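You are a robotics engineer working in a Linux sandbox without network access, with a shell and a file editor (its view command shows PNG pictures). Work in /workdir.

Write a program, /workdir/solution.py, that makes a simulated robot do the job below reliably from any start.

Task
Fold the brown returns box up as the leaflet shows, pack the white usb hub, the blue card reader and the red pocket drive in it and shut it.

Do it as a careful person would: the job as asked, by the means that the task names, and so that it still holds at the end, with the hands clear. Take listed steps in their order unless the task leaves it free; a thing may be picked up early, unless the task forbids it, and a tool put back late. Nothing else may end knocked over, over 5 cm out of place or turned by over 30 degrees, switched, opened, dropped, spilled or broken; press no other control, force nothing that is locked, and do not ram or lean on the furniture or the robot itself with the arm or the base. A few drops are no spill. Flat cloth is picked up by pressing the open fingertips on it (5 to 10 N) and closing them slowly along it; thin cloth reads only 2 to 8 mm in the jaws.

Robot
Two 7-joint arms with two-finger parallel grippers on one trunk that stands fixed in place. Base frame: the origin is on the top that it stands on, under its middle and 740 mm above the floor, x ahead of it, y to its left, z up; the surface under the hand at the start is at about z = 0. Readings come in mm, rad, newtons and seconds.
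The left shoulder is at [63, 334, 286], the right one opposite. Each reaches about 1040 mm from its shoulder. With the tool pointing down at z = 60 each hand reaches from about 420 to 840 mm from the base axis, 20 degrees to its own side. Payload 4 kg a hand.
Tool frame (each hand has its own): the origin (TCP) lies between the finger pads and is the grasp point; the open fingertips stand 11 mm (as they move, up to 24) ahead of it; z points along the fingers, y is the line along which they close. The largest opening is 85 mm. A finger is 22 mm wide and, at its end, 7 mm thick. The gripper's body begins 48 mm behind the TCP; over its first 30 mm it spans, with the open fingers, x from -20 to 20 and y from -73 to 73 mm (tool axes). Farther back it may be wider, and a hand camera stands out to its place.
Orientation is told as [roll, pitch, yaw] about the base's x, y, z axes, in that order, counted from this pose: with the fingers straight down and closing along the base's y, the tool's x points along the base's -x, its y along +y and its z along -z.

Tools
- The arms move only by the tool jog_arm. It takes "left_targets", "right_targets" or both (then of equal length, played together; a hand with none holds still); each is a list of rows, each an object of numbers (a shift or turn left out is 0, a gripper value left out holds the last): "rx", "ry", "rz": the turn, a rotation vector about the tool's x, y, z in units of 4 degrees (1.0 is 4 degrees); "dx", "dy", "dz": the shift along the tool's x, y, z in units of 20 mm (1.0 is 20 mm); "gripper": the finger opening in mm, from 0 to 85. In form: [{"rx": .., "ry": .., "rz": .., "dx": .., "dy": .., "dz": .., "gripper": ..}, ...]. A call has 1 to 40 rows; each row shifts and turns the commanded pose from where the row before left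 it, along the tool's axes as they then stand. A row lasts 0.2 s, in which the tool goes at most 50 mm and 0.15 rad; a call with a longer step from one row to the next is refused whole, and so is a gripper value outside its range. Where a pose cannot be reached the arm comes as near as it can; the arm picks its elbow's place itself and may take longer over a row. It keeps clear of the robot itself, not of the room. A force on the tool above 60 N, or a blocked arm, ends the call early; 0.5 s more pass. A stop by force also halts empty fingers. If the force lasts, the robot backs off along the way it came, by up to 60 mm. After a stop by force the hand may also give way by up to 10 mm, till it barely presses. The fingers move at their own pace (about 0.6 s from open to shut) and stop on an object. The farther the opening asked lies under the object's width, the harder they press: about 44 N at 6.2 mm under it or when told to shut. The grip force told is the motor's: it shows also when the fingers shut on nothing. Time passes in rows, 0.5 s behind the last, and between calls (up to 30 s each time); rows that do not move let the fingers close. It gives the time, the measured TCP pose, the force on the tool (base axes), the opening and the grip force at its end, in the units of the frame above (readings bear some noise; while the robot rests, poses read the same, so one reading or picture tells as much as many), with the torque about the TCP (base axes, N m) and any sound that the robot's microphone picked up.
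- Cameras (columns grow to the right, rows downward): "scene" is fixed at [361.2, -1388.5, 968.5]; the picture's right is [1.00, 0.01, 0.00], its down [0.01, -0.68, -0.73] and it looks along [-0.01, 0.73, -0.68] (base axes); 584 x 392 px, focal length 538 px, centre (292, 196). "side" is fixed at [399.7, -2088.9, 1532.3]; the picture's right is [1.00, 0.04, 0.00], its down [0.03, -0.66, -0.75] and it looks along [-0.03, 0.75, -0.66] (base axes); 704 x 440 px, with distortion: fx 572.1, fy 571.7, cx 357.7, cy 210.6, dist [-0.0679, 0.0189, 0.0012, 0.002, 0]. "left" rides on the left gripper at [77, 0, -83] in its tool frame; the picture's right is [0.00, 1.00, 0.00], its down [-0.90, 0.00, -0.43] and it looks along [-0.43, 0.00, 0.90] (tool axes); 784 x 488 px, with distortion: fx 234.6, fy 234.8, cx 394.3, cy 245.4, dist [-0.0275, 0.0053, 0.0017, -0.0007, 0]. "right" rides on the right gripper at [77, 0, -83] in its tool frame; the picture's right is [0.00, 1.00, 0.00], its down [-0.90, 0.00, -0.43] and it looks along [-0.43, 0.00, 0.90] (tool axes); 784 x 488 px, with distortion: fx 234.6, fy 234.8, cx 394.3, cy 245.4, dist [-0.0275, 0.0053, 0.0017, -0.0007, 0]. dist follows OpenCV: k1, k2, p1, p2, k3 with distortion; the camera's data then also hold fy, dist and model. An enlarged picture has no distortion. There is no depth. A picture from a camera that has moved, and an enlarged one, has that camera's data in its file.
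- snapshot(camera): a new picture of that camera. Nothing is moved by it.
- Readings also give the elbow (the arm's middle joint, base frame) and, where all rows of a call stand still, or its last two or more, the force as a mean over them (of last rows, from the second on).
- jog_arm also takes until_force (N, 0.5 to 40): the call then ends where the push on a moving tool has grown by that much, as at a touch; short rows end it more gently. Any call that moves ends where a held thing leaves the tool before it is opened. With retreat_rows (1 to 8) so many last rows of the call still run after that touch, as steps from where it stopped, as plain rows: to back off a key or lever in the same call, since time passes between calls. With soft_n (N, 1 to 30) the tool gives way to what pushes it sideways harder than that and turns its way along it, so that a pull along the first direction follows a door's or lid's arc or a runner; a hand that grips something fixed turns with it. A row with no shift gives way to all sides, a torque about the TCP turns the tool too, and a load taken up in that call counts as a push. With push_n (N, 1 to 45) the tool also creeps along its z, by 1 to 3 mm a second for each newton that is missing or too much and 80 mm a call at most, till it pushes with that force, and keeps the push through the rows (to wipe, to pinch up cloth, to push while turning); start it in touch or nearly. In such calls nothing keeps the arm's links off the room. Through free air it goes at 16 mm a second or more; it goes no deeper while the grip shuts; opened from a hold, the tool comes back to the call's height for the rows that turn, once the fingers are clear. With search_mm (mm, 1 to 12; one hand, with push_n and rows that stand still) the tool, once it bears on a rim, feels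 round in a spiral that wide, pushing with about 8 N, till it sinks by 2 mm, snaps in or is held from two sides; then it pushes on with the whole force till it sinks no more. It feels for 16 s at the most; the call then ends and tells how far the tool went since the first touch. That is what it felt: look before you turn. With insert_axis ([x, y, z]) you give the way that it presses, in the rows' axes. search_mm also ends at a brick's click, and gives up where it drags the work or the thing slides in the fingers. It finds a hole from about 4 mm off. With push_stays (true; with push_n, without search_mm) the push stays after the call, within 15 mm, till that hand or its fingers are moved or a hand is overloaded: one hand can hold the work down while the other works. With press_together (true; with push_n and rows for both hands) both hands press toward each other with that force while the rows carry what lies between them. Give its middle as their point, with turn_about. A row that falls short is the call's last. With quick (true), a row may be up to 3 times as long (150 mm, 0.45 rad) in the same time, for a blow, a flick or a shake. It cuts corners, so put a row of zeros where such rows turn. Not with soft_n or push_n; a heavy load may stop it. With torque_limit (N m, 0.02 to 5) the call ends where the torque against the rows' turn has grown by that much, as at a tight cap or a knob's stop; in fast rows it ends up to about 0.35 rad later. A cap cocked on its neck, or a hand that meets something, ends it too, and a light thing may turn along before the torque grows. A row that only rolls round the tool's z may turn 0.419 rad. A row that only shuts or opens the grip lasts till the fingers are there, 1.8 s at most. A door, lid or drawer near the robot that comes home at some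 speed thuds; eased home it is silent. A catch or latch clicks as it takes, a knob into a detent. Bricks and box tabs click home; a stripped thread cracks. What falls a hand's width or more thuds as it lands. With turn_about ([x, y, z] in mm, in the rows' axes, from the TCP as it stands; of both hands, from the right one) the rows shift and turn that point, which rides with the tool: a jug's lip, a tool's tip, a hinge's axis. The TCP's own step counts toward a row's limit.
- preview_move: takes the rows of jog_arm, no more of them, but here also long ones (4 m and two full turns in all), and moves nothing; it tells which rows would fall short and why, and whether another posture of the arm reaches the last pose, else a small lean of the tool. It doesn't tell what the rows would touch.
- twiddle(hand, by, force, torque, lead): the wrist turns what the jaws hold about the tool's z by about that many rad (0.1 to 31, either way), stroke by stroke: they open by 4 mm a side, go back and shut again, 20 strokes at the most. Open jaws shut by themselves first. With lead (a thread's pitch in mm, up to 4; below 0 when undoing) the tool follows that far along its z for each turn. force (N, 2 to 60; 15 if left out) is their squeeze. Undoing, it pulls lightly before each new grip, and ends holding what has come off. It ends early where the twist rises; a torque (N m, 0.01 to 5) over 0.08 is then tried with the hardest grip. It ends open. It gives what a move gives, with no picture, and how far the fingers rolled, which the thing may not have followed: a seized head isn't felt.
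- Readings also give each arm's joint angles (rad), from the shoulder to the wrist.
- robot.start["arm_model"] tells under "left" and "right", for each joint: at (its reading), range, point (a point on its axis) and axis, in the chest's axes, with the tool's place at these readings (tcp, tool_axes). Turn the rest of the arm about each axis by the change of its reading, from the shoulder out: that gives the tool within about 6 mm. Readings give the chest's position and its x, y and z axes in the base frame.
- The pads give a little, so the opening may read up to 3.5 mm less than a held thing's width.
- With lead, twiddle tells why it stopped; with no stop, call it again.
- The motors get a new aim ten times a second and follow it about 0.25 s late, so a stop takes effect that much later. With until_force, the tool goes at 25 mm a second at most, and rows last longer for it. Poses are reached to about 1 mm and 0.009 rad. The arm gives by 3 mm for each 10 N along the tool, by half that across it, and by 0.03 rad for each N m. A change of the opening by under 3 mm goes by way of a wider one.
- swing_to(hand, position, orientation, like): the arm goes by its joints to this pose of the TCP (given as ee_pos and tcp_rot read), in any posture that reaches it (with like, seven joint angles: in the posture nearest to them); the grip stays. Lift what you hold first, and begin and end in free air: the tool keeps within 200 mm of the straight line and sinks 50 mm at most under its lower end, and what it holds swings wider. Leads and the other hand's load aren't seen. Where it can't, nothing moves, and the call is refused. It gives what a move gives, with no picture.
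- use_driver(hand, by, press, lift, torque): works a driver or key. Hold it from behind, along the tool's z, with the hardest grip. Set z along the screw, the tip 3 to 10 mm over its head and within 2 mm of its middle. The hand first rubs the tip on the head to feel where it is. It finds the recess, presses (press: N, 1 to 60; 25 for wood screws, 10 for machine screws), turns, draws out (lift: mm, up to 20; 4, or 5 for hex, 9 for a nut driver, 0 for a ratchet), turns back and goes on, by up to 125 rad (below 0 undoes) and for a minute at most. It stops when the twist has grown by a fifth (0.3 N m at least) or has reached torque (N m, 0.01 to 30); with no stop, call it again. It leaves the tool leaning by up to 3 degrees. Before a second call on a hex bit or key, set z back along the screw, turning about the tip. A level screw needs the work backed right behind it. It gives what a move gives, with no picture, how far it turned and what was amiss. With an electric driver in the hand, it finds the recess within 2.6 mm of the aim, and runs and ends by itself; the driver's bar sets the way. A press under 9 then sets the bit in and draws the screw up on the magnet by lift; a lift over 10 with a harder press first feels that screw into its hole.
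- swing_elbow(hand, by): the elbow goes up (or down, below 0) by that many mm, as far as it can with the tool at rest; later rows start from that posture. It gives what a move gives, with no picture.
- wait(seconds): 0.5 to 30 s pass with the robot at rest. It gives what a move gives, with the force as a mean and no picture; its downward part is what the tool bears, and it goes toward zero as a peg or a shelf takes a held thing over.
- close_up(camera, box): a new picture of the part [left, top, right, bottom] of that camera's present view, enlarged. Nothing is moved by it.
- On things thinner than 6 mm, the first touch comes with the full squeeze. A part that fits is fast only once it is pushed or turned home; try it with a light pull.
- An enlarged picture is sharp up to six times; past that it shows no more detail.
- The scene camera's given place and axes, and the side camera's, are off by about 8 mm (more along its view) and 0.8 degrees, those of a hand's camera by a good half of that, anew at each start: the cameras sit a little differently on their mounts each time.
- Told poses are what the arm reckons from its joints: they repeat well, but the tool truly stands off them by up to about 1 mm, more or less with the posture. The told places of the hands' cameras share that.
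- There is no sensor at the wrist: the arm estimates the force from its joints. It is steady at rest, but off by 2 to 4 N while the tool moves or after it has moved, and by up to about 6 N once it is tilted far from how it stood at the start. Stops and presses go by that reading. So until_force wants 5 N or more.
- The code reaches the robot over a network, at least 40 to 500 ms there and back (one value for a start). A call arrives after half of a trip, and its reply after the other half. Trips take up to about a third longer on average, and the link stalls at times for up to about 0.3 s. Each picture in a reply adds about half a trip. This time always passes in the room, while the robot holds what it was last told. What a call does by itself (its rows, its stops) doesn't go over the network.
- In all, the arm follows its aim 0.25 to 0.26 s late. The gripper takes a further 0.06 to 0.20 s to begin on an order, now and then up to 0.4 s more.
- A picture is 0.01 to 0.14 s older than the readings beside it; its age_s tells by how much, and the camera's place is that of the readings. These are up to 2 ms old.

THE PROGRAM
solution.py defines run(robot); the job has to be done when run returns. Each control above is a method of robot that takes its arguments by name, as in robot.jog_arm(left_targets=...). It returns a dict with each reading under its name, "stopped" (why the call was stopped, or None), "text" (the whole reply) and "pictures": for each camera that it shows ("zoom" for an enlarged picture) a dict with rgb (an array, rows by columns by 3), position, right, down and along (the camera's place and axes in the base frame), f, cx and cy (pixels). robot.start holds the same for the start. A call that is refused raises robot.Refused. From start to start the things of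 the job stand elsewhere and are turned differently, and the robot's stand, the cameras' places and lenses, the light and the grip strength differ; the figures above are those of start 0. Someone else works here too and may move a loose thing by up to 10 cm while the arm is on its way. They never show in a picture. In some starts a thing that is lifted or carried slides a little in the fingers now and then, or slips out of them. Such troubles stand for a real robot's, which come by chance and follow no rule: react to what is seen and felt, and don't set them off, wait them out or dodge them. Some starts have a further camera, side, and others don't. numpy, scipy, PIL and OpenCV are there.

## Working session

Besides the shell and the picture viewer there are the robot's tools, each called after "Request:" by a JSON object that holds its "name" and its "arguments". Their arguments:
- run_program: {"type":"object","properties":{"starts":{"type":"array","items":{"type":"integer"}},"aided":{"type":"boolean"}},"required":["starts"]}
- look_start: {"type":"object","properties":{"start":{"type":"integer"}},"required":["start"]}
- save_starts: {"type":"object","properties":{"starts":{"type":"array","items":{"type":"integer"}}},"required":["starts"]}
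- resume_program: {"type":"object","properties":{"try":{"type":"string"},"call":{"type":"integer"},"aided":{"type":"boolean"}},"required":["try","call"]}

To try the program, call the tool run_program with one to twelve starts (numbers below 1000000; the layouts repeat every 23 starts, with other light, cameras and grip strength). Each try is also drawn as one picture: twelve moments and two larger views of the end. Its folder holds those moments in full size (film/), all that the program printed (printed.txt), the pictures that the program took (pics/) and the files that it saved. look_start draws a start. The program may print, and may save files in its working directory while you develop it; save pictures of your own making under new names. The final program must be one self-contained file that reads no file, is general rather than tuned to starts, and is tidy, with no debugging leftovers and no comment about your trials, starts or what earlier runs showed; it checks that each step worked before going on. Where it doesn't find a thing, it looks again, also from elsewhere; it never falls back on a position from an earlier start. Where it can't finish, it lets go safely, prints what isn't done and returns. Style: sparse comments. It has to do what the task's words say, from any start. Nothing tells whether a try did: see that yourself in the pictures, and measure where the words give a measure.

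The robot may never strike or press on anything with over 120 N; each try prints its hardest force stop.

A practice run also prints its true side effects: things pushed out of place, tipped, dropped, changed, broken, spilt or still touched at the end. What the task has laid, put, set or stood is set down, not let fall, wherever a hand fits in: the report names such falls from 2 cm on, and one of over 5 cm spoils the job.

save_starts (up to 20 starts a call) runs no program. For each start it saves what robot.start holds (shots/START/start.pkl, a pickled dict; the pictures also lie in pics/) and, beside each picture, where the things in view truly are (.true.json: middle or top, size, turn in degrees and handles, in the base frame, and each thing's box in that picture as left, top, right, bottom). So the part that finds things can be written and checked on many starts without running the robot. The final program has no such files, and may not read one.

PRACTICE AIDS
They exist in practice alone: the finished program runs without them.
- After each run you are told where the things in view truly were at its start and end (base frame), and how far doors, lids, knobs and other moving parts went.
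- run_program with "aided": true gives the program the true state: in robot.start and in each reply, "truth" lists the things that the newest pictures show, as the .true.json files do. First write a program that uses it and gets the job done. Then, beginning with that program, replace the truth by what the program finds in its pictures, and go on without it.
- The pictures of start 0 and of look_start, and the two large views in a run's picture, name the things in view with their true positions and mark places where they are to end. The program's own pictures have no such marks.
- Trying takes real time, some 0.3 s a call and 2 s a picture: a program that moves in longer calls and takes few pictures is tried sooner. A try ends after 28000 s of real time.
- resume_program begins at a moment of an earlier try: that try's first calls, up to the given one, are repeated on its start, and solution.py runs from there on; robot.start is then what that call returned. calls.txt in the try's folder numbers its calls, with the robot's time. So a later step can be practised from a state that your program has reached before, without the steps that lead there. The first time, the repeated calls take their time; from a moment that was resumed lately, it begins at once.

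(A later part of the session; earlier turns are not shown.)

View /workdir/v/a.png

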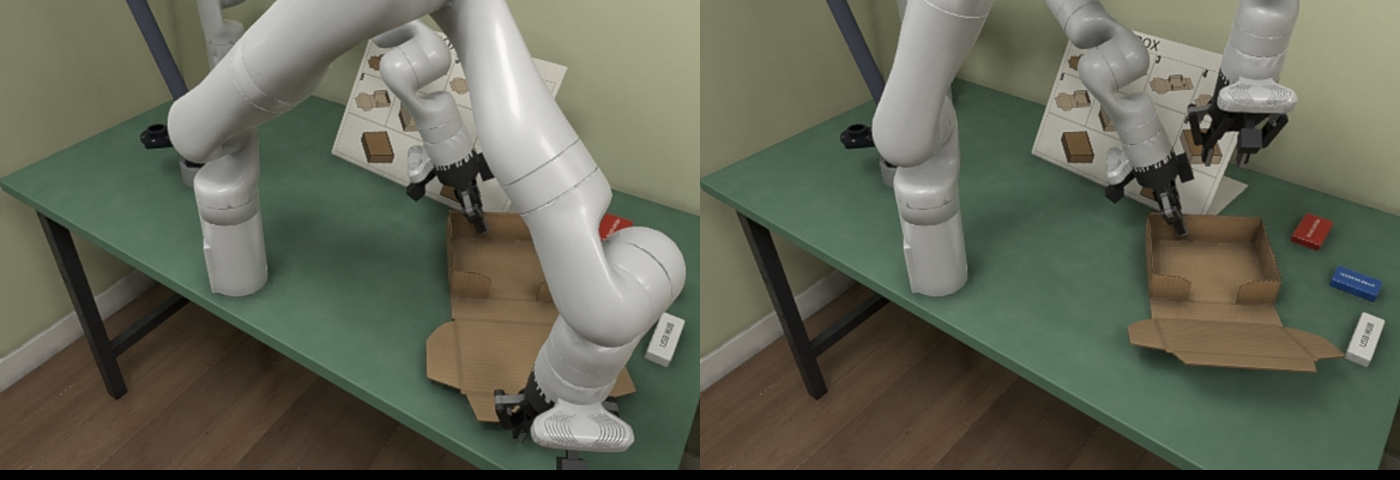

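```bash
cd /workdir && ls && wc -l src/* && cat src/e_folds.py
```

```text
__pycache__
bak
data.py
dev.py
dry.py
e1.py
e_tmp.py
ed.py
geo.py
kin.py
lay.png
lay2.py
lg
m
mk.sh
mont.py
off.py
ops.py
ortho.py
p1.py
p10.py
p2.py
p3.py
p4.py
p5.py
p6.py
p7.py
p8.py
p9.py
pics
q1.py
q2.py
q3.py
q4.py
q5.py
reg.py
runs
shots
solution.py
src
start0
t.py
t2.py
t3.py
t4.py
t5.py
t6.py
tint.py
truth.py
und.py
v
xlib.py
   106 src/a_geom.py
   112 src/b_arm.py
    81 src/c_blank.py
   264 src/d_cell.py
   515 src/e_folds.py
   148 src/f_plan.py
   222 src/g1_view.py
   241 src/g2_eyes.py
   373 src/h_job.py
  2062 total


def leaning(tilt, azimuth, spin=0):
    """Tool axes with the body leaning toward the azimuth; with no spin, the camera is on its upper side."""
    return turn(EZ, azimuth) @ turn(EY, tilt) @ rigid(TOOL_DOWN, (0, 0, 0)) @ turn(EZ, spin)


def touching(point, axes, toward, opening=0):
    """Pose in which the part of the fingertips that is farthest in the given direction lies at the point."""
    d = axes[:3, :3].T @ toward
    corner = np.where(np.abs(d[:2]) > .02, np.sign(d[:2]), 0) * (11, opening / 2 + 7)
    return shift(*point) @ axes @ shift(-corner[0], -corner[1], -tip(opening))


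def crease_frame(name, along):
    """On the crease of the flat panel: x outward, z up."""
    _, point, out, _ = PANELS[name]
    place = np.where(out, point, along)
    return shift(*place, BOARD / 2) @ turn(EZ, np.degrees(np.arctan2(out[1], out[0])))


def presses(points, height=BOARD):
    """Ways for shut fingers onto these points of a level face, and what speaks against each."""
    choices = [(0, 0, s) for s in range(0, 360, 90)] + [(t, a, 0) for t in (15, 30, 45) for a in range(0, 360, 30)] + \
              [(30, a, 180) for a in range(0, 360, 30)]
    poses = [touching((*point, height), leaning(*choice), -EZ) for choice in choices for point in points]
    return [[raised(T, 45) @ shift(z=-55), T] for T in poses], [c[0] / 3 + i for c in choices for i in range(len(points))]


def wall_grips(alongs, leans):
    """Ways onto the double front wall, and what speaks against each."""
    poses = [shift(along, -78.2, 54) @ turn(EY, lean) @ leaning(0, 0, spin) @ shift(z=8 + .25 * abs(lean))
             for along in alongs for lean in leans for spin in (0, 180)]
    return [[T @ shift(z=-75), T] for T in poses], [abs(T[0, 3]) / 15 for T in poses]


def item_grips(name):
    """Ways onto an item, and what speaks against each; the first six fit into the box."""
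    (length, width, *_), ways, costs = ITEMS[name], [], []
    for off, lean, spin in product((0, 1, -1), (0, 20, -20, 40, -40, 55, -55), (0, 180)):
        T = touching((0, 0, 2.5), turn(EY, lean) @ leaning(0, 0, spin), -EZ, width)
        T[0, 3] = (T[2, 3] - 9) * np.tan(np.radians(lean)) + off * (length / 2 - 22)
        ways.append([raised(T, 35) @ shift(z=-55), T])
        costs.append(abs(lean) / 2.5 + 10 * abs(off))
    return np.array(ways), np.array(costs)


class Scoop:
    """Poses, in a crease's frame, that raise a flat panel: one finger lifts its edge by friction, the other gets
    under it and pushes it round."""
    OPENING, LIFT = 40, 9.

    def __init__(self, length, spin, first, lean=15, outside=10):
        self.length, self.spin, self.first, self.lean, self.outside = length, spin, first, lean, outside
        self.half = self.OPENING / 2 + 3.5
        self.lifted = np.degrees(self.LIFT / length)
        self.roll = np.degrees((self.LIFT - 1.5) / (2 * self.half))

    def pose(self, angle, radius, finger, depth, yaw=0., roll=0., lean=0.):
        point = apply(turn(-EY, angle), (radius, 0, -BOARD / 2)) + EY * finger * self.first * self.half
        return shift(*point) @ turn(EY, lean) @ turn(EX, roll * self.first) @ turn(EZ, yaw * self.first) @ \
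            shift(11, -finger * self.first * self.half, tip(self.OPENING) - depth) @ leaning(0, 0, self.spin)

    def at_edge(self, inset):
        return self.pose(0, self.length - inset, 1, 0, 5)

    def lift(self, inset):
        radius = self.length - inset
        way = [self.pose(self.lifted * t, radius, 1, 0, 5, self.roll * max(0, t * 1.2 - .2)) for t in (.17, .6, 1)]
        return way + [self.pose(self.lifted, radius, 1, 0, 0, self.roll),
                      self.pose(self.lifted, radius, -1, self.LIFT - 1.5, -4, self.roll)]

    def push(self, angle, inset=0.):
        t = np.clip((angle - self.lifted) / 25, 0, 1)
        depth = np.interp(angle, (45, 70), (self.LIFT - 1.5, 13))
        if angle + self.lean >= 90:
            return self.pose(angle, self.length - depth, -1, 0, lean=self.lean)
        radius = self.length - inset * np.interp(angle, (25, 55), (1, 0))
        return self.pose(angle, radius, -1, depth, -4 * (1 - t), self.roll * (1 - t), self.lean * t)

    def angle(self, T):
        """How far the panel is round while the hand pushes it in this pose."""
        x, _, z = min((apply(T, (c, 0, tip(self.OPENING))) for c in (-11, 11)), key=lambda p: p[0])
        return np.degrees(np.arctan2(z, x) + BOARD / 2 / np.hypot(x, z))

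    def outline(self, last):
        way = [self.at_edge(-self.outside), self.lift(0)[-1]] + [self.push(a) for a in (40, (40 + last) / 2, last)]
        return [raised(way[0], 110)] + way + [raised(way[-1], 90)]


class Fold:
    """A step that one hand does while the other holds the box; its poses are in the box's frame."""
    opening, hold_opening, force, costs, panels = Scoop.OPENING, 0, 30, 0., ()

    def prepare(self, folds, variants, holds):
        """Keeps the holds that leave room for the panels and for the working hand."""
        self.folds, self.variants = dict(folds), variants
        self.ways = np.array([self.outline(v) for v in variants])
        self.costs = np.resize(self.costs, len(variants))
        holds, costs = map(np.array, holds)
        (A, r), (B, s) = placed_spheres(self.ways, self.opening), placed_spheres(holds, self.hold_opening)
        pairs = np.array([np.minimum(sphere_gap(B[:, -1], s, a.reshape(-1, 3), np.resize(r, a.size // 3)),
                                     sphere_gap(B[:, 0], s, a[[0, -1]].reshape(-1, 3), np.tile(r, 2))) for a in A])
        pairs = np.minimum(pairs - 8, panel_gap(B, s, PANELS, np.eye(4), folds).min(1))
        keep = pairs.max(0) > 3
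        self.holds, self.hold_costs, self.pairs = holds[keep], costs[keep], pairs[:, keep]

    def take_hold(self, job, hand, way):
        job.pin(hand, way[-1], self.force)

    def let_go(self, job, hand):
        job.leave(hand)

    def done(self, job):
        return job.folds[self.name] >= self.least


class SideFold(Fold):
    """Bends a side well past its angle, since the crease springs back."""
    last, most, least = 145, 150, 82

    def __init__(self, name, folds):
        s = name[1]
        self.name, self.result = name, {name: 88, ('ear', s, -1): -20, ('ear', s, 1): -20}
        self.prepare(folds, [(crease_frame(name, along), Scoop(53.5, spin, first))
                             for along in (20, -10) for spin in (0, 180) for first in (1, -1)],
                     presses([(-s * 30, y) for y in (30, 60, -30)]))

    def outline(self, variant):
        frame, scoop = variant
        return [frame @ T for T in scoop.outline(self.last)]

    def perform(self, job, hand, variant):
        crease, scoop = variant
        now, held = job.folds[self.name], job.pose(other(hand))[:2, 3]
        if now > self.least - 20:
            self.last = min(self.most, self.last + (self.result[self.name] - now) / .6)
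        aim = min(self.last, 135)
        frame = job.scoop(hand, job.box @ crease, scoop, now, aim)
        while aim < self.last + 25:
            dragged = shift(*job.pose(other(hand))[:2, 3] - held, frame[2, 3] - BOARD / 2) @ job.box @ crease
            lack = self.last - scoop.angle(inv(dragged) @ job.pose(hand))
            job.trace('angle', hand, self.last - lack, aim)
            if lack < 2:
                break
            aim += min(1.3 * lack, 14)
            job.move(hand, [frame @ scoop.push(aim)], pace=(2, .05))
        job.wait(20)
        job.trace('waited', hand)
        job.move(hand, [frame @ scoop.push(a) for a in np.linspace(aim, self.result[self.name] - 10, 6)], pace=(8, .1))
        job.leave(hand)


class EarFold(Fold):
    opening, force, costs, last, least = 45, 18, (0, 4, 4), 145, 70

    def __init__(self, name, folds):
        self.name, self.result = name, {name: 85}
        _, s, e = name
        self.prepare(folds, [(spin, slant) for spin in (1, -1) for slant in (0, 15, -15)],
                     presses([(-s * 40, -e * 30), (0, 108), (0, 170), (0, 240), (0, -108), (0, -165)]))

    def way(self, variant, folds, angles):
        (spin, slant), (_, s, e) = variant, self.name
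        grip = turn(EZ, slant, (s * 131, e * 122, 0)) @ tool((s * (131 + tip(3)), e * 122, BOARD / 2), -s * EX, spin * EY)
        side = min(folds['side', s], 88)
        return [panel_frame(self.name, {('side', s): side, self.name: a}) @ grip for a in angles]

    def outline(self, variant):
        way = self.way(variant, self.folds, (-20, 30, 70, 105, self.last, 90))
        return [way[0] @ shift(z=-80)] + way + [way[-1] @ shift(z=-80)]

    def perform(self, job, hand, variant):
        angles = [*np.linspace(job.folds[self.name], self.last, 30), *range(self.last - 5, 84, -5)]
        way = [job.box @ T for T in self.way(variant, job.folds, angles)]
        job.move(hand, [way[0] @ shift(z=-40), way[0]], pace=(15, .1))
        job.clasp(hand, BOARD)
        job.move(hand, way[1:30], pace=(15, .1))
        job.trace('bent', hand)
        job.wait(6)
        job.move(hand, way[30:], pace=(15, .1))
        job.grip(hand, 25)
        job.move(hand, [way[-1] @ shift(z=-80)])


class FrontRaise(Fold):
    name, least, result = 'front', 30, {'front': 45, 'rim': 15, 'inner': 5}
    top = shift(0, 3) @ crease_frame('inner', 0)

    def __init__(self, folds):
        self.prepare(folds, [Scoop(55.2, spin, first, 5) for spin in (0, 180) for first in (1, -1)],
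                     presses([(0, 20), (0, 0), (0, 35)]))

    def raising(self, scoop, wall):
        P = self.top[:3, 3]
        return shift(*apply(crease_turn('front', wall), P) - P) @ self.top @ scoop.push(wall + 45)

    def outline(self, scoop):
        way = [self.top @ T for T in scoop.outline(45)[:4]] + [self.raising(scoop, a) for a in (45, 85, 20)]
        return way + [raised(way[-1], 70)]

    def perform(self, job, hand, scoop):
        job.scoop(hand, job.box @ self.top, scoop, 0, 45)
        job.move(hand, [job.box @ self.raising(scoop, a) for a in range(5, 86, 5)], pace=(7, .1))
        job.trace('up', hand)
        job.move(hand, [job.box @ self.raising(scoop, a) for a in range(80, 19, -10)], pace=(12, .1))
        job.leave(hand)


class FrontRoll(Fold):
    name, opening, force, last, result = 'rim', 0, 24, 155, {'front': 52, 'rim': 57, 'inner': 30}

    def __init__(self, folds):
        self.prepare(folds, [0, 180], presses([(0, 150), (0, 108), (0, 200), (0, 250)]))

    def rolling(self, spin, roll, front=90):
        rim = min(.8 * roll, 90)
        wall = panel_frame('inner', {'front': front, 'rim': rim, 'inner': roll - rim})
        axes = turn(-EX, np.interp(roll, (90, 160), (-5, 12))) @ leaning(0, -90, spin)
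        gap = 11 * abs(axes[:3, 0] @ wall[:3, 2])
        P = apply(wall, (0, -141.2 - np.interp(roll, (45, 90, 180), (34, 39, 44)), -gap))
        return shift(*P) @ axes @ shift(z=-tip(self.opening))

    def creasing(self, spin, roll):
        """Close to the two creases, where a push bends the outer one and spares the inner one."""
        wall = panel_frame('inner', {'front': 90, 'rim': .85 * roll, 'inner': .15 * roll})
        axes = turn(-EX, np.interp(roll, (50, 110), (-5, 24))) @ leaning(0, -90, spin)
        return touching(apply(wall, (0, -151.2, 0)), axes, wall[:3, 2])

    def outline(self, spin):
        way = [shift(0, -45) @ self.rolling(spin, 15, 30), self.rolling(spin, 15, 30)]
        way += [self.creasing(spin, 45), self.creasing(spin, 110), self.rolling(spin, self.last)]
        return [raised(way[0], 70)] + way + [shift(0, 15, 100) @ way[-1]]

    def perform(self, job, hand, spin):
        now = max(15, job.folds['rim'] + job.folds['inner'])
        first = max(now + 13, 55)
        raising = [*np.linspace((now, 30), (now + 13, 90), 9), (first, 90)]
        job.move(hand, [job.box @ T for T in (self.outline(spin)[1], self.rolling(spin, *raising[0]))])
        job.move(hand, [job.box @ self.rolling(spin, *a) for a in raising[1:]], pace=(7, .1))
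        job.move(hand, [job.box @ self.creasing(spin, first)], pace=(5, .1))
        job.trace('begun', hand)
        for roll in (roll for roll in (65, 78, 90, 100, 110, 110) if roll > first):
            job.move(hand, [job.give(hand) @ job.box @ self.creasing(spin, roll)], pace=(2, .04))
            if job.force(hand)[2] > 32:
                break
        job.trace('creased', hand)
        if job.force(hand)[2] < 6:
            raise Failed('the rim does not bend')
        job.wait(6)
        # under load the fingers would stick on the rim
        job.move(hand, [job.box @ T for T in (self.creasing(spin, 80), self.rolling(spin, 80))], pace=(4, .06))
        job.trace('eased', hand)
        job.move(hand, [job.box @ self.rolling(spin, a) for a in range(85, self.last + 1, 5)], pace=(4, .1))
        job.trace('rolled', hand)
        job.wait(3)
        job.move(hand, [job.box @ shift(0, 15, z) @ self.rolling(spin, self.last) for z in (10, 100)], pace=(12, .1))

    def done(self, job):
        return job.folds['rim'] + job.folds['inner'] > 76


class FrontPinch(Fold):
    name, opening, force, result = 'inner', 85, 24, {'front': 90, 'rim': 82, 'inner': 98}
    # the outer fingertip's y and z, the opening, the lean
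    RAISE = [(-140, 36, 85, 30), (-115, 36, 85, 30), (-98, 45, 85, 30), (-82, 48, 85, 35)]
    CLOSE = [(-82, 48, width, 35) for width in (74, 63, 52, 40)]
    DOWN = [(-82, 42, 40, 18), (-82, 38, 40, 0), (-82, 29, 35, 0), (-82, 20, 29, 0), (-82, 9, 26, 0)]
    SHUT = [(-85, 13, 28, -7), (-85, 13, 20, -5), (-84, 13, 14, -2), (-83, 13, 0, 0), (-83, 13, 0, 3), (-83, 13, 0, 0)]

    def __init__(self, folds):
        self.prepare(folds, [0, 180], presses([(0, 150), (0, 200), (0, 250)]))

    def astride(self, spin, y, z, opening, lean):
        width = max(opening, 9)
        return shift(0, y, z) @ turn(EX, lean) @ shift(0, width / 2, tip(width)) @ leaning(0, 0, spin)

    def outline(self, spin):
        way = [self.astride(spin, *step) for step in (self.RAISE[0], self.RAISE[-1], self.DOWN[1], self.SHUT[0])]
        return [raised(way[0], 80)] + way + [raised(way[-1], 110)]

    def perform(self, job, hand, spin):
        for steps, pace in (self.RAISE[:1], 20), (self.RAISE, 6), (self.CLOSE, 5), (self.DOWN, 4), (self.SHUT, 4):
            job.move(hand, [job.box @ self.astride(spin, *s) for s in steps], [s[2] for s in steps], pace=(pace, .04))
            job.trace('pinch', hand)
        job.wait(2)
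        width = job.opening(hand)
        job.trace('pinched', hand)
        job.grip(hand, min(85, width + 18))
        job.move(hand, [job.box @ self.astride(spin, -83, 70, 0, 0)], pace=(12, .1))
        if width < 16 and job.clicks < 2:
            job.grip(hand, 0)
            job.touch(hand, job.box @ touching((0, -77, 56), leaning(0, 0, spin), -EZ))
            job.press(hand, 15, stays=False)
            job.trace('seated', hand)
        job.move(hand, [job.box @ self.outline(spin)[-1]])

    def done(self, job):
        return job.clicks > 0 and job.folds['front'] > 84 and job.folds['rim'] + job.folds['inner'] > 170


class GrippedFold(Fold):
    """A step for which the box is held between the fingers."""
    hold_opening, thickness = 30, 9.5

    def clear_of(self, holds, folds):
        ways, costs = map(np.array, holds)
        clear = panel_gap(*placed_spheres(ways[:, -1], self.thickness), ('lid', 'flap'), np.eye(4), folds) > 20
        return ways[clear], costs[clear]

    def take_hold(self, job, hand, way):
        job.move(hand, way, pace=(20, .1))
        job.clasp(hand, self.thickness)

    def let_go(self, job, hand):
        job.grip(hand, self.hold_opening)
        job.move(hand, [job.aim[hand] @ shift(z=-85)])


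class LidRaise(GrippedFold):
    """Gets a finger under the flap's edge and takes the lid and the back wall up by it."""
    name, last, result = 'back', 120, {'back': 44, 'lid': 15, 'flap': 7}

    def __init__(self, folds):
        self.prepare(folds, [(crease_frame('flap', along), Scoop(43.8, spin, first))
                             for along in (0, 40, -40) for spin in (0, 180) for first in (1, -1)],
                     self.clear_of(wall_grips((0, 45, -45), (0, 25, -25, 45, -45)), self.bent(self.last)))

    def bent(self, total):
        lid = np.interp(total, (0, 76, 120), (0, 22, 30))
        return {'back': total - lid, 'lid': lid, 'flap': np.interp(total, (30, 60), (35, 25))}

    def raising(self, variant, total):
        (frame, scoop), folds = variant, self.bent(total)
        return shift(*apply(panel_frame('lid', folds), frame[:3, 3]) - frame[:3, 3]) @ frame @ scoop.push(total + folds['flap'])

    def outline(self, variant):
        frame, scoop = variant
        way = [frame @ T for T in scoop.outline(35)[:4]] + [self.raising(variant, a) for a in (40, 80, self.last)]
        return way + [shift(0, 45, 50) @ self.raising(variant, 48)]

    def perform(self, job, hand, variant):
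        (crease, scoop), first = variant, max(0, job.folds['back'] + job.folds['lid'] - 8)
        if first:
            job.move(hand, [job.box @ shift(0, 35, z) @ self.raising(variant, first) for z in (60, 0)])
        else:
            job.scoop(hand, job.box @ crease, scoop, job.folds['flap'], 35, preload=5)
        job.trace('scooped', hand)
        job.move(hand, [job.box @ self.raising(variant, a) for a in np.linspace(first, self.last, 41)], pace=(10, .05))
        job.trace('up', hand)
        job.wait(10)
        way = [self.raising(variant, a) for a in np.linspace(self.last, 48, 13)]
        job.move(hand, [job.box @ T for T in way + [shift(0, 45, z) @ way[-1] for z in (0, 50)]], pace=(20, .1))

    def done(self, job):
        return job.folds['back'] + job.folds['lid'] > 44


class WingFold(GrippedFold):
    """One hand clamps the raised lid across its flap; the other pushes the wing round."""
    opening, hold_opening, thickness, last, most, least = 0, 55, BOARD, 160, 174, 89

    def __init__(self, name, folds):
        self.name, self.result, s = name, {name: 92, 'flap': 4}, name[1]
        self.point = np.array([s * 126, 250, 0])
        clamps = [panel_frame('lid', folds) @ turn(EZ, s * slant, (-s * aside, 285, 0)) @
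                  tool((-s * aside, 275 + tip(BOARD), BOARD / 2), -EY, spin * EX)
                  for aside in (0, 30) for slant in (0, 20) for spin in (1, -1)]
        self.prepare(folds, list(product((20, 35, 50), (1, -1))),
                     ([[T @ shift(z=-90), T] for T in clamps], [abs(T[0, 3]) / 15 for T in clamps]))

    def pushing(self, variant, angle):
        """In the lid's frame. The hand turns along so far that one corner of its fingertips bears throughout."""
        (slant, spin), s, wing = variant, self.name[1], crease_turn(self.name, angle)
        axes = turn(-s * EY, max(.5 * angle - 8, angle - 85)) @ turn(EZ, s * slant) @ tool((0, 0, 0), -s * EX, spin * EZ)
        return touching(apply(wing, self.point), axes, wing[:3, 2])

    def way(self, variant, angles):
        way = [shift(z=-22) @ self.pushing(variant, 0)] + [self.pushing(variant, a) for a in angles]
        return [way[0] @ shift(z=-70)] + way + [way[-1] @ shift(z=-70)]

    def outline(self, variant):
        return panel_frame('lid', self.folds) @ self.way(variant, (50, 100, self.last, 80))

    def take_hold(self, job, hand, way):
        lid = job.box @ panel_frame('lid', job.folds)
        way = lid @ inv(job.box @ panel_frame('lid', self.folds)) @ way
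        self.in_hand = inv(way[-1]) @ lid
        super().take_hold(job, hand, way)

    def perform(self, job, hand, variant):
        s, now, lid = self.name[1], job.folds[self.name], job.pose(other(hand)) @ self.in_hand
        if now > self.least - 20:
            self.last = min(self.most, self.last + (self.result[self.name] - now) / .6)
        job.move(hand, lid @ self.way(variant, ())[:2])
        aim, corner = 0, apply(inv(self.pushing(variant, 0)), self.point)
        while aim < self.last + 20:
            lid = job.pose(other(hand)) @ self.in_hand
            x, _, z = apply(inv(lid) @ job.pose(hand), corner) - (s * 92, 0, BOARD / 2)
            lack = self.last - 90 - np.degrees(np.arctan2(-s * x, z) + BOARD / 2 / np.hypot(x, z))
            job.trace('angle', hand, self.last - lack, aim)
            if lack < 2:
                break
            angles = np.linspace(aim, aim + min(lack, 35 if aim < 130 else 14), 7)
            job.move(hand, [lid @ self.pushing(variant, a) for a in angles[1:]], pace=(5, .06))
            aim = angles[-1]
        job.wait(10)
        job.trace('waited', hand)
        job.move(hand, lid @ self.way(variant, np.linspace(aim, 80, 6))[2:], pace=(10, .1))


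class FlapFold(GrippedFold):
    """Grips the flap and turns it; it is left short of a right angle, so that it bears on the front wall inside."""
    name, opening, last, least, result = 'flap', 50, 120, 52, {'flap': 66}

    def __init__(self, folds):
        self.prepare(folds, [*product((0, 25, -25), (1, -1)), (45, -1), (-45, 1)],
                     wall_grips((0, 45, -45), (0, 25, -25, 45, -45)))

    def way(self, variant, folds, steps):
        """There and back. The lid's crease is bent a little on the way, so that nothing pulls on the box."""
        (slant, spin), names = variant, ('back', 'lid', 'flap')
        grip = shift(slant / 2.5, 311) @ turn(EZ, slant) @ tool((0, tip(BOARD) - abs(slant) / 8, BOARD / 2), -EY, spin * EX)
        there = np.linspace([folds[name] for name in names], (38, 21, self.last), 2 * steps)
        back = np.linspace(there[-1], (46, 20, 65), steps)
        return np.array([panel_frame('flap', dict(zip(names, angles))) @ grip for angles in (*there, *back[1:])])

    def outline(self, variant):
        way = self.way(variant, self.folds, 2)
        return [way[0] @ shift(z=-70), *way, way[-1] @ shift(z=-70)]

    def perform(self, job, hand, variant):
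        now = job.folds['flap']
        if now > self.least - 20:
            self.last = min(132, self.last + self.result['flap'] - now)
        way = job.box @ self.way(variant, job.folds, 11)
        job.move(hand, [way[0] @ shift(z=-45), way[0]], pace=(15, .1))
        job.clasp(hand, BOARD)
        job.move(hand, way[1:22], pace=(15, .1))
        job.trace('bent', hand)
        job.wait(2)
        job.move(hand, way[22:], pace=(15, .1))
        job.grip(hand, 40)
        job.move(hand, [way[-1] @ shift(z=-70)])


class LidShut(Fold):
    """One hand pushes the lid down; the other first keeps the box from sliding, then guides the flap in."""
    name, result = 'lid', {'back': 88, 'lid': 93, 'flap': 86}

    def __init__(self, folds):
        stops = [touching((0, -84, 35), turn(EY, roll) @ leaning(tilt, -90, spin), EY)
                 for tilt in (22, 32) for roll in (0, 20, -20) for spin in (0, 180)]
        self.prepare(folds, [(spin, lean) for spin in (0, 180) for lean in (10, 25)],
                     ([[shift(0, -25, 70) @ T, shift(0, 26, 35) @ T, T] for T in stops], np.zeros(len(stops))))

    def pushing(self, variant, total):
        spin, lean = variant
        lid = np.interp(total, (0, 76, 124, 200), (0, 22, 34, 110))
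        frame = panel_frame('lid', {'back': total - lid, 'lid': lid})
        axes = leaning(np.interp(total, (60, 170), (lean + 10, lean - 5)), 90, spin)
        radius = np.interp(total, (90, 125, 135, 157), (128, 110, 110, 70))
        return touching(apply(frame, (0, 134.6 + radius, 0)), axes, frame[:3, 2], self.opening)

    def outline(self, variant):
        way = [self.pushing(variant, total) for total in (45, 90, 124, 150, 180)]
        return [shift(0, 45, z) @ way[0] for z in (60, 0)] + way + [raised(way[-1], 90)]

    def take_hold(self, job, hand, way):
        job.move(hand, [shift(*job.box[:3, 1] * -20) @ way[-1], way[-1]], pace=(10, .1))

    def perform(self, job, hand, variant):
        guide, stop = other(hand), job.aim[other(hand)]

        def lead(places, pace, firmly=False):
            give = job.give(guide) if firmly else np.eye(4)
            job.move(guide, [give @ shift(*job.box[:3, :3] @ (0, y + 84, z - 35)) @ stop for y, z in places], pace=(pace, .1))
            job.trace(places[-1], guide)

        way = [self.outline(variant)[1]] + [self.pushing(variant, a) for a in np.linspace(45, 158, 30)]
        job.move(hand, [job.box @ T for T in way], pace=(12, .05))
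        job.trace('hooked', hand)
        lead([(-115, 45), (-115, 108), (-105, 108)], 10)
        lead([(-90, 97), (-76, 89), (-64, 85)], 4)
        lead([(-62, 84)], 2, True)
        job.press(hand, 10)
        job.trace('pressed', hand)
        for inward, force in (-62, 16), (-56, 22):
            lead([(inward, 71)], 2, True)
            job.press(hand, force)
            job.trace('pressed', hand)
            if apply(job.pose(hand), tip(self.opening) * EZ)[2] < 72:
                break
        lead([(-100, 74)], 5)
        job.aim[hand] = job.pose(hand)
        for _ in range(2):
            job.press(hand, 14)
        job.trace('shut', hand)
        job.wait(5)
        job.move(hand, [raised(job.aim[hand], 90)], pace=(8, .1))

    def done(self, job):
        return job.folds['back'] + job.folds['lid'] > 168


def leaflet_steps():
    makers = [partial(SideFold, ('side', s)) for s in (1, -1)]
    makers += [partial(EarFold, ('ear', s, e)) for e in (-1, 1) for s in (1, -1)]
    makers += [FrontRaise, FrontRoll, FrontPinch, LidRaise]
    makers += [partial(WingFold, ('wing', s)) for s in (1, -1)] + [FlapFold, LidShut]
    folds, steps = dict(FLAT), []
    for make in makers:
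        steps.append(make(folds))
        folds.update(steps[-1].result)
    return steps
```

```bash
cd /workdir; cat m; cat lg
```

```text
#!/usr/bin/env python3
"""m [truth|eyes|final] [peek] [try call]: builds solution.py"""
import sys,glob,re,base64,py_compile,os
os.chdir('/workdir'); a=sys.argv[1:]
src=''.join(open(f).read() for f in sorted(glob.glob('src/*.py')))
if a[0]=='final':
    src=re.sub(r'^ *(job|self)\.trace\(.*\n','',src,flags=re.M)
else:
    res={}
    for x in a:
        if '@' in x:
            d,c=x.split('@'); d='runs/'+d
            t=[float(l.split()[1]) for l in open(d+'/calls.txt') if l.split()[0]==c][0]
            res[t]=base64.b64encode(open(glob.glob(d+'/**/state_%s.pkl'%c,recursive=True)[0],'rb').read()).decode()
    stop=[int(x[5:]) for x in a if x.startswith('stop=')]
    src+=open('dev.py').read()+'\nPEEK=%r\nSTOP=%r\nRESUME=%r\n'%('peek' in a,(stop+[None])[0],res)
    src+='REPLAN=%r\n'%('replan' in a)
    src+='class X(Dev,Job): pass\ndef run(robot): dev_run(robot,X)\n'
    if 'exp' in a: src+=open('e1.py').read()
open('solution.py','w').write(src); py_compile.compile('solution.py',doraise=True)
#!/bin/bash
# lg run from to : compact log
sed 's/np.int64(\(-\?[0-9]*\))/\1/g; s/np.float64(\(-\?[0-9.]*\))/\1/g' runs/$1/printed.txt | awk -v a=${2:-0} -v b=${3:-99999} '/^#/{n=substr($1,2)+0} n>=a&&n<=b' | sed -E 's/^(#[0-9]+) t[0-9]+ r[0-9]+ +/\1 /; s/  +/ /g' | cut -c1-${W:-170}
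```

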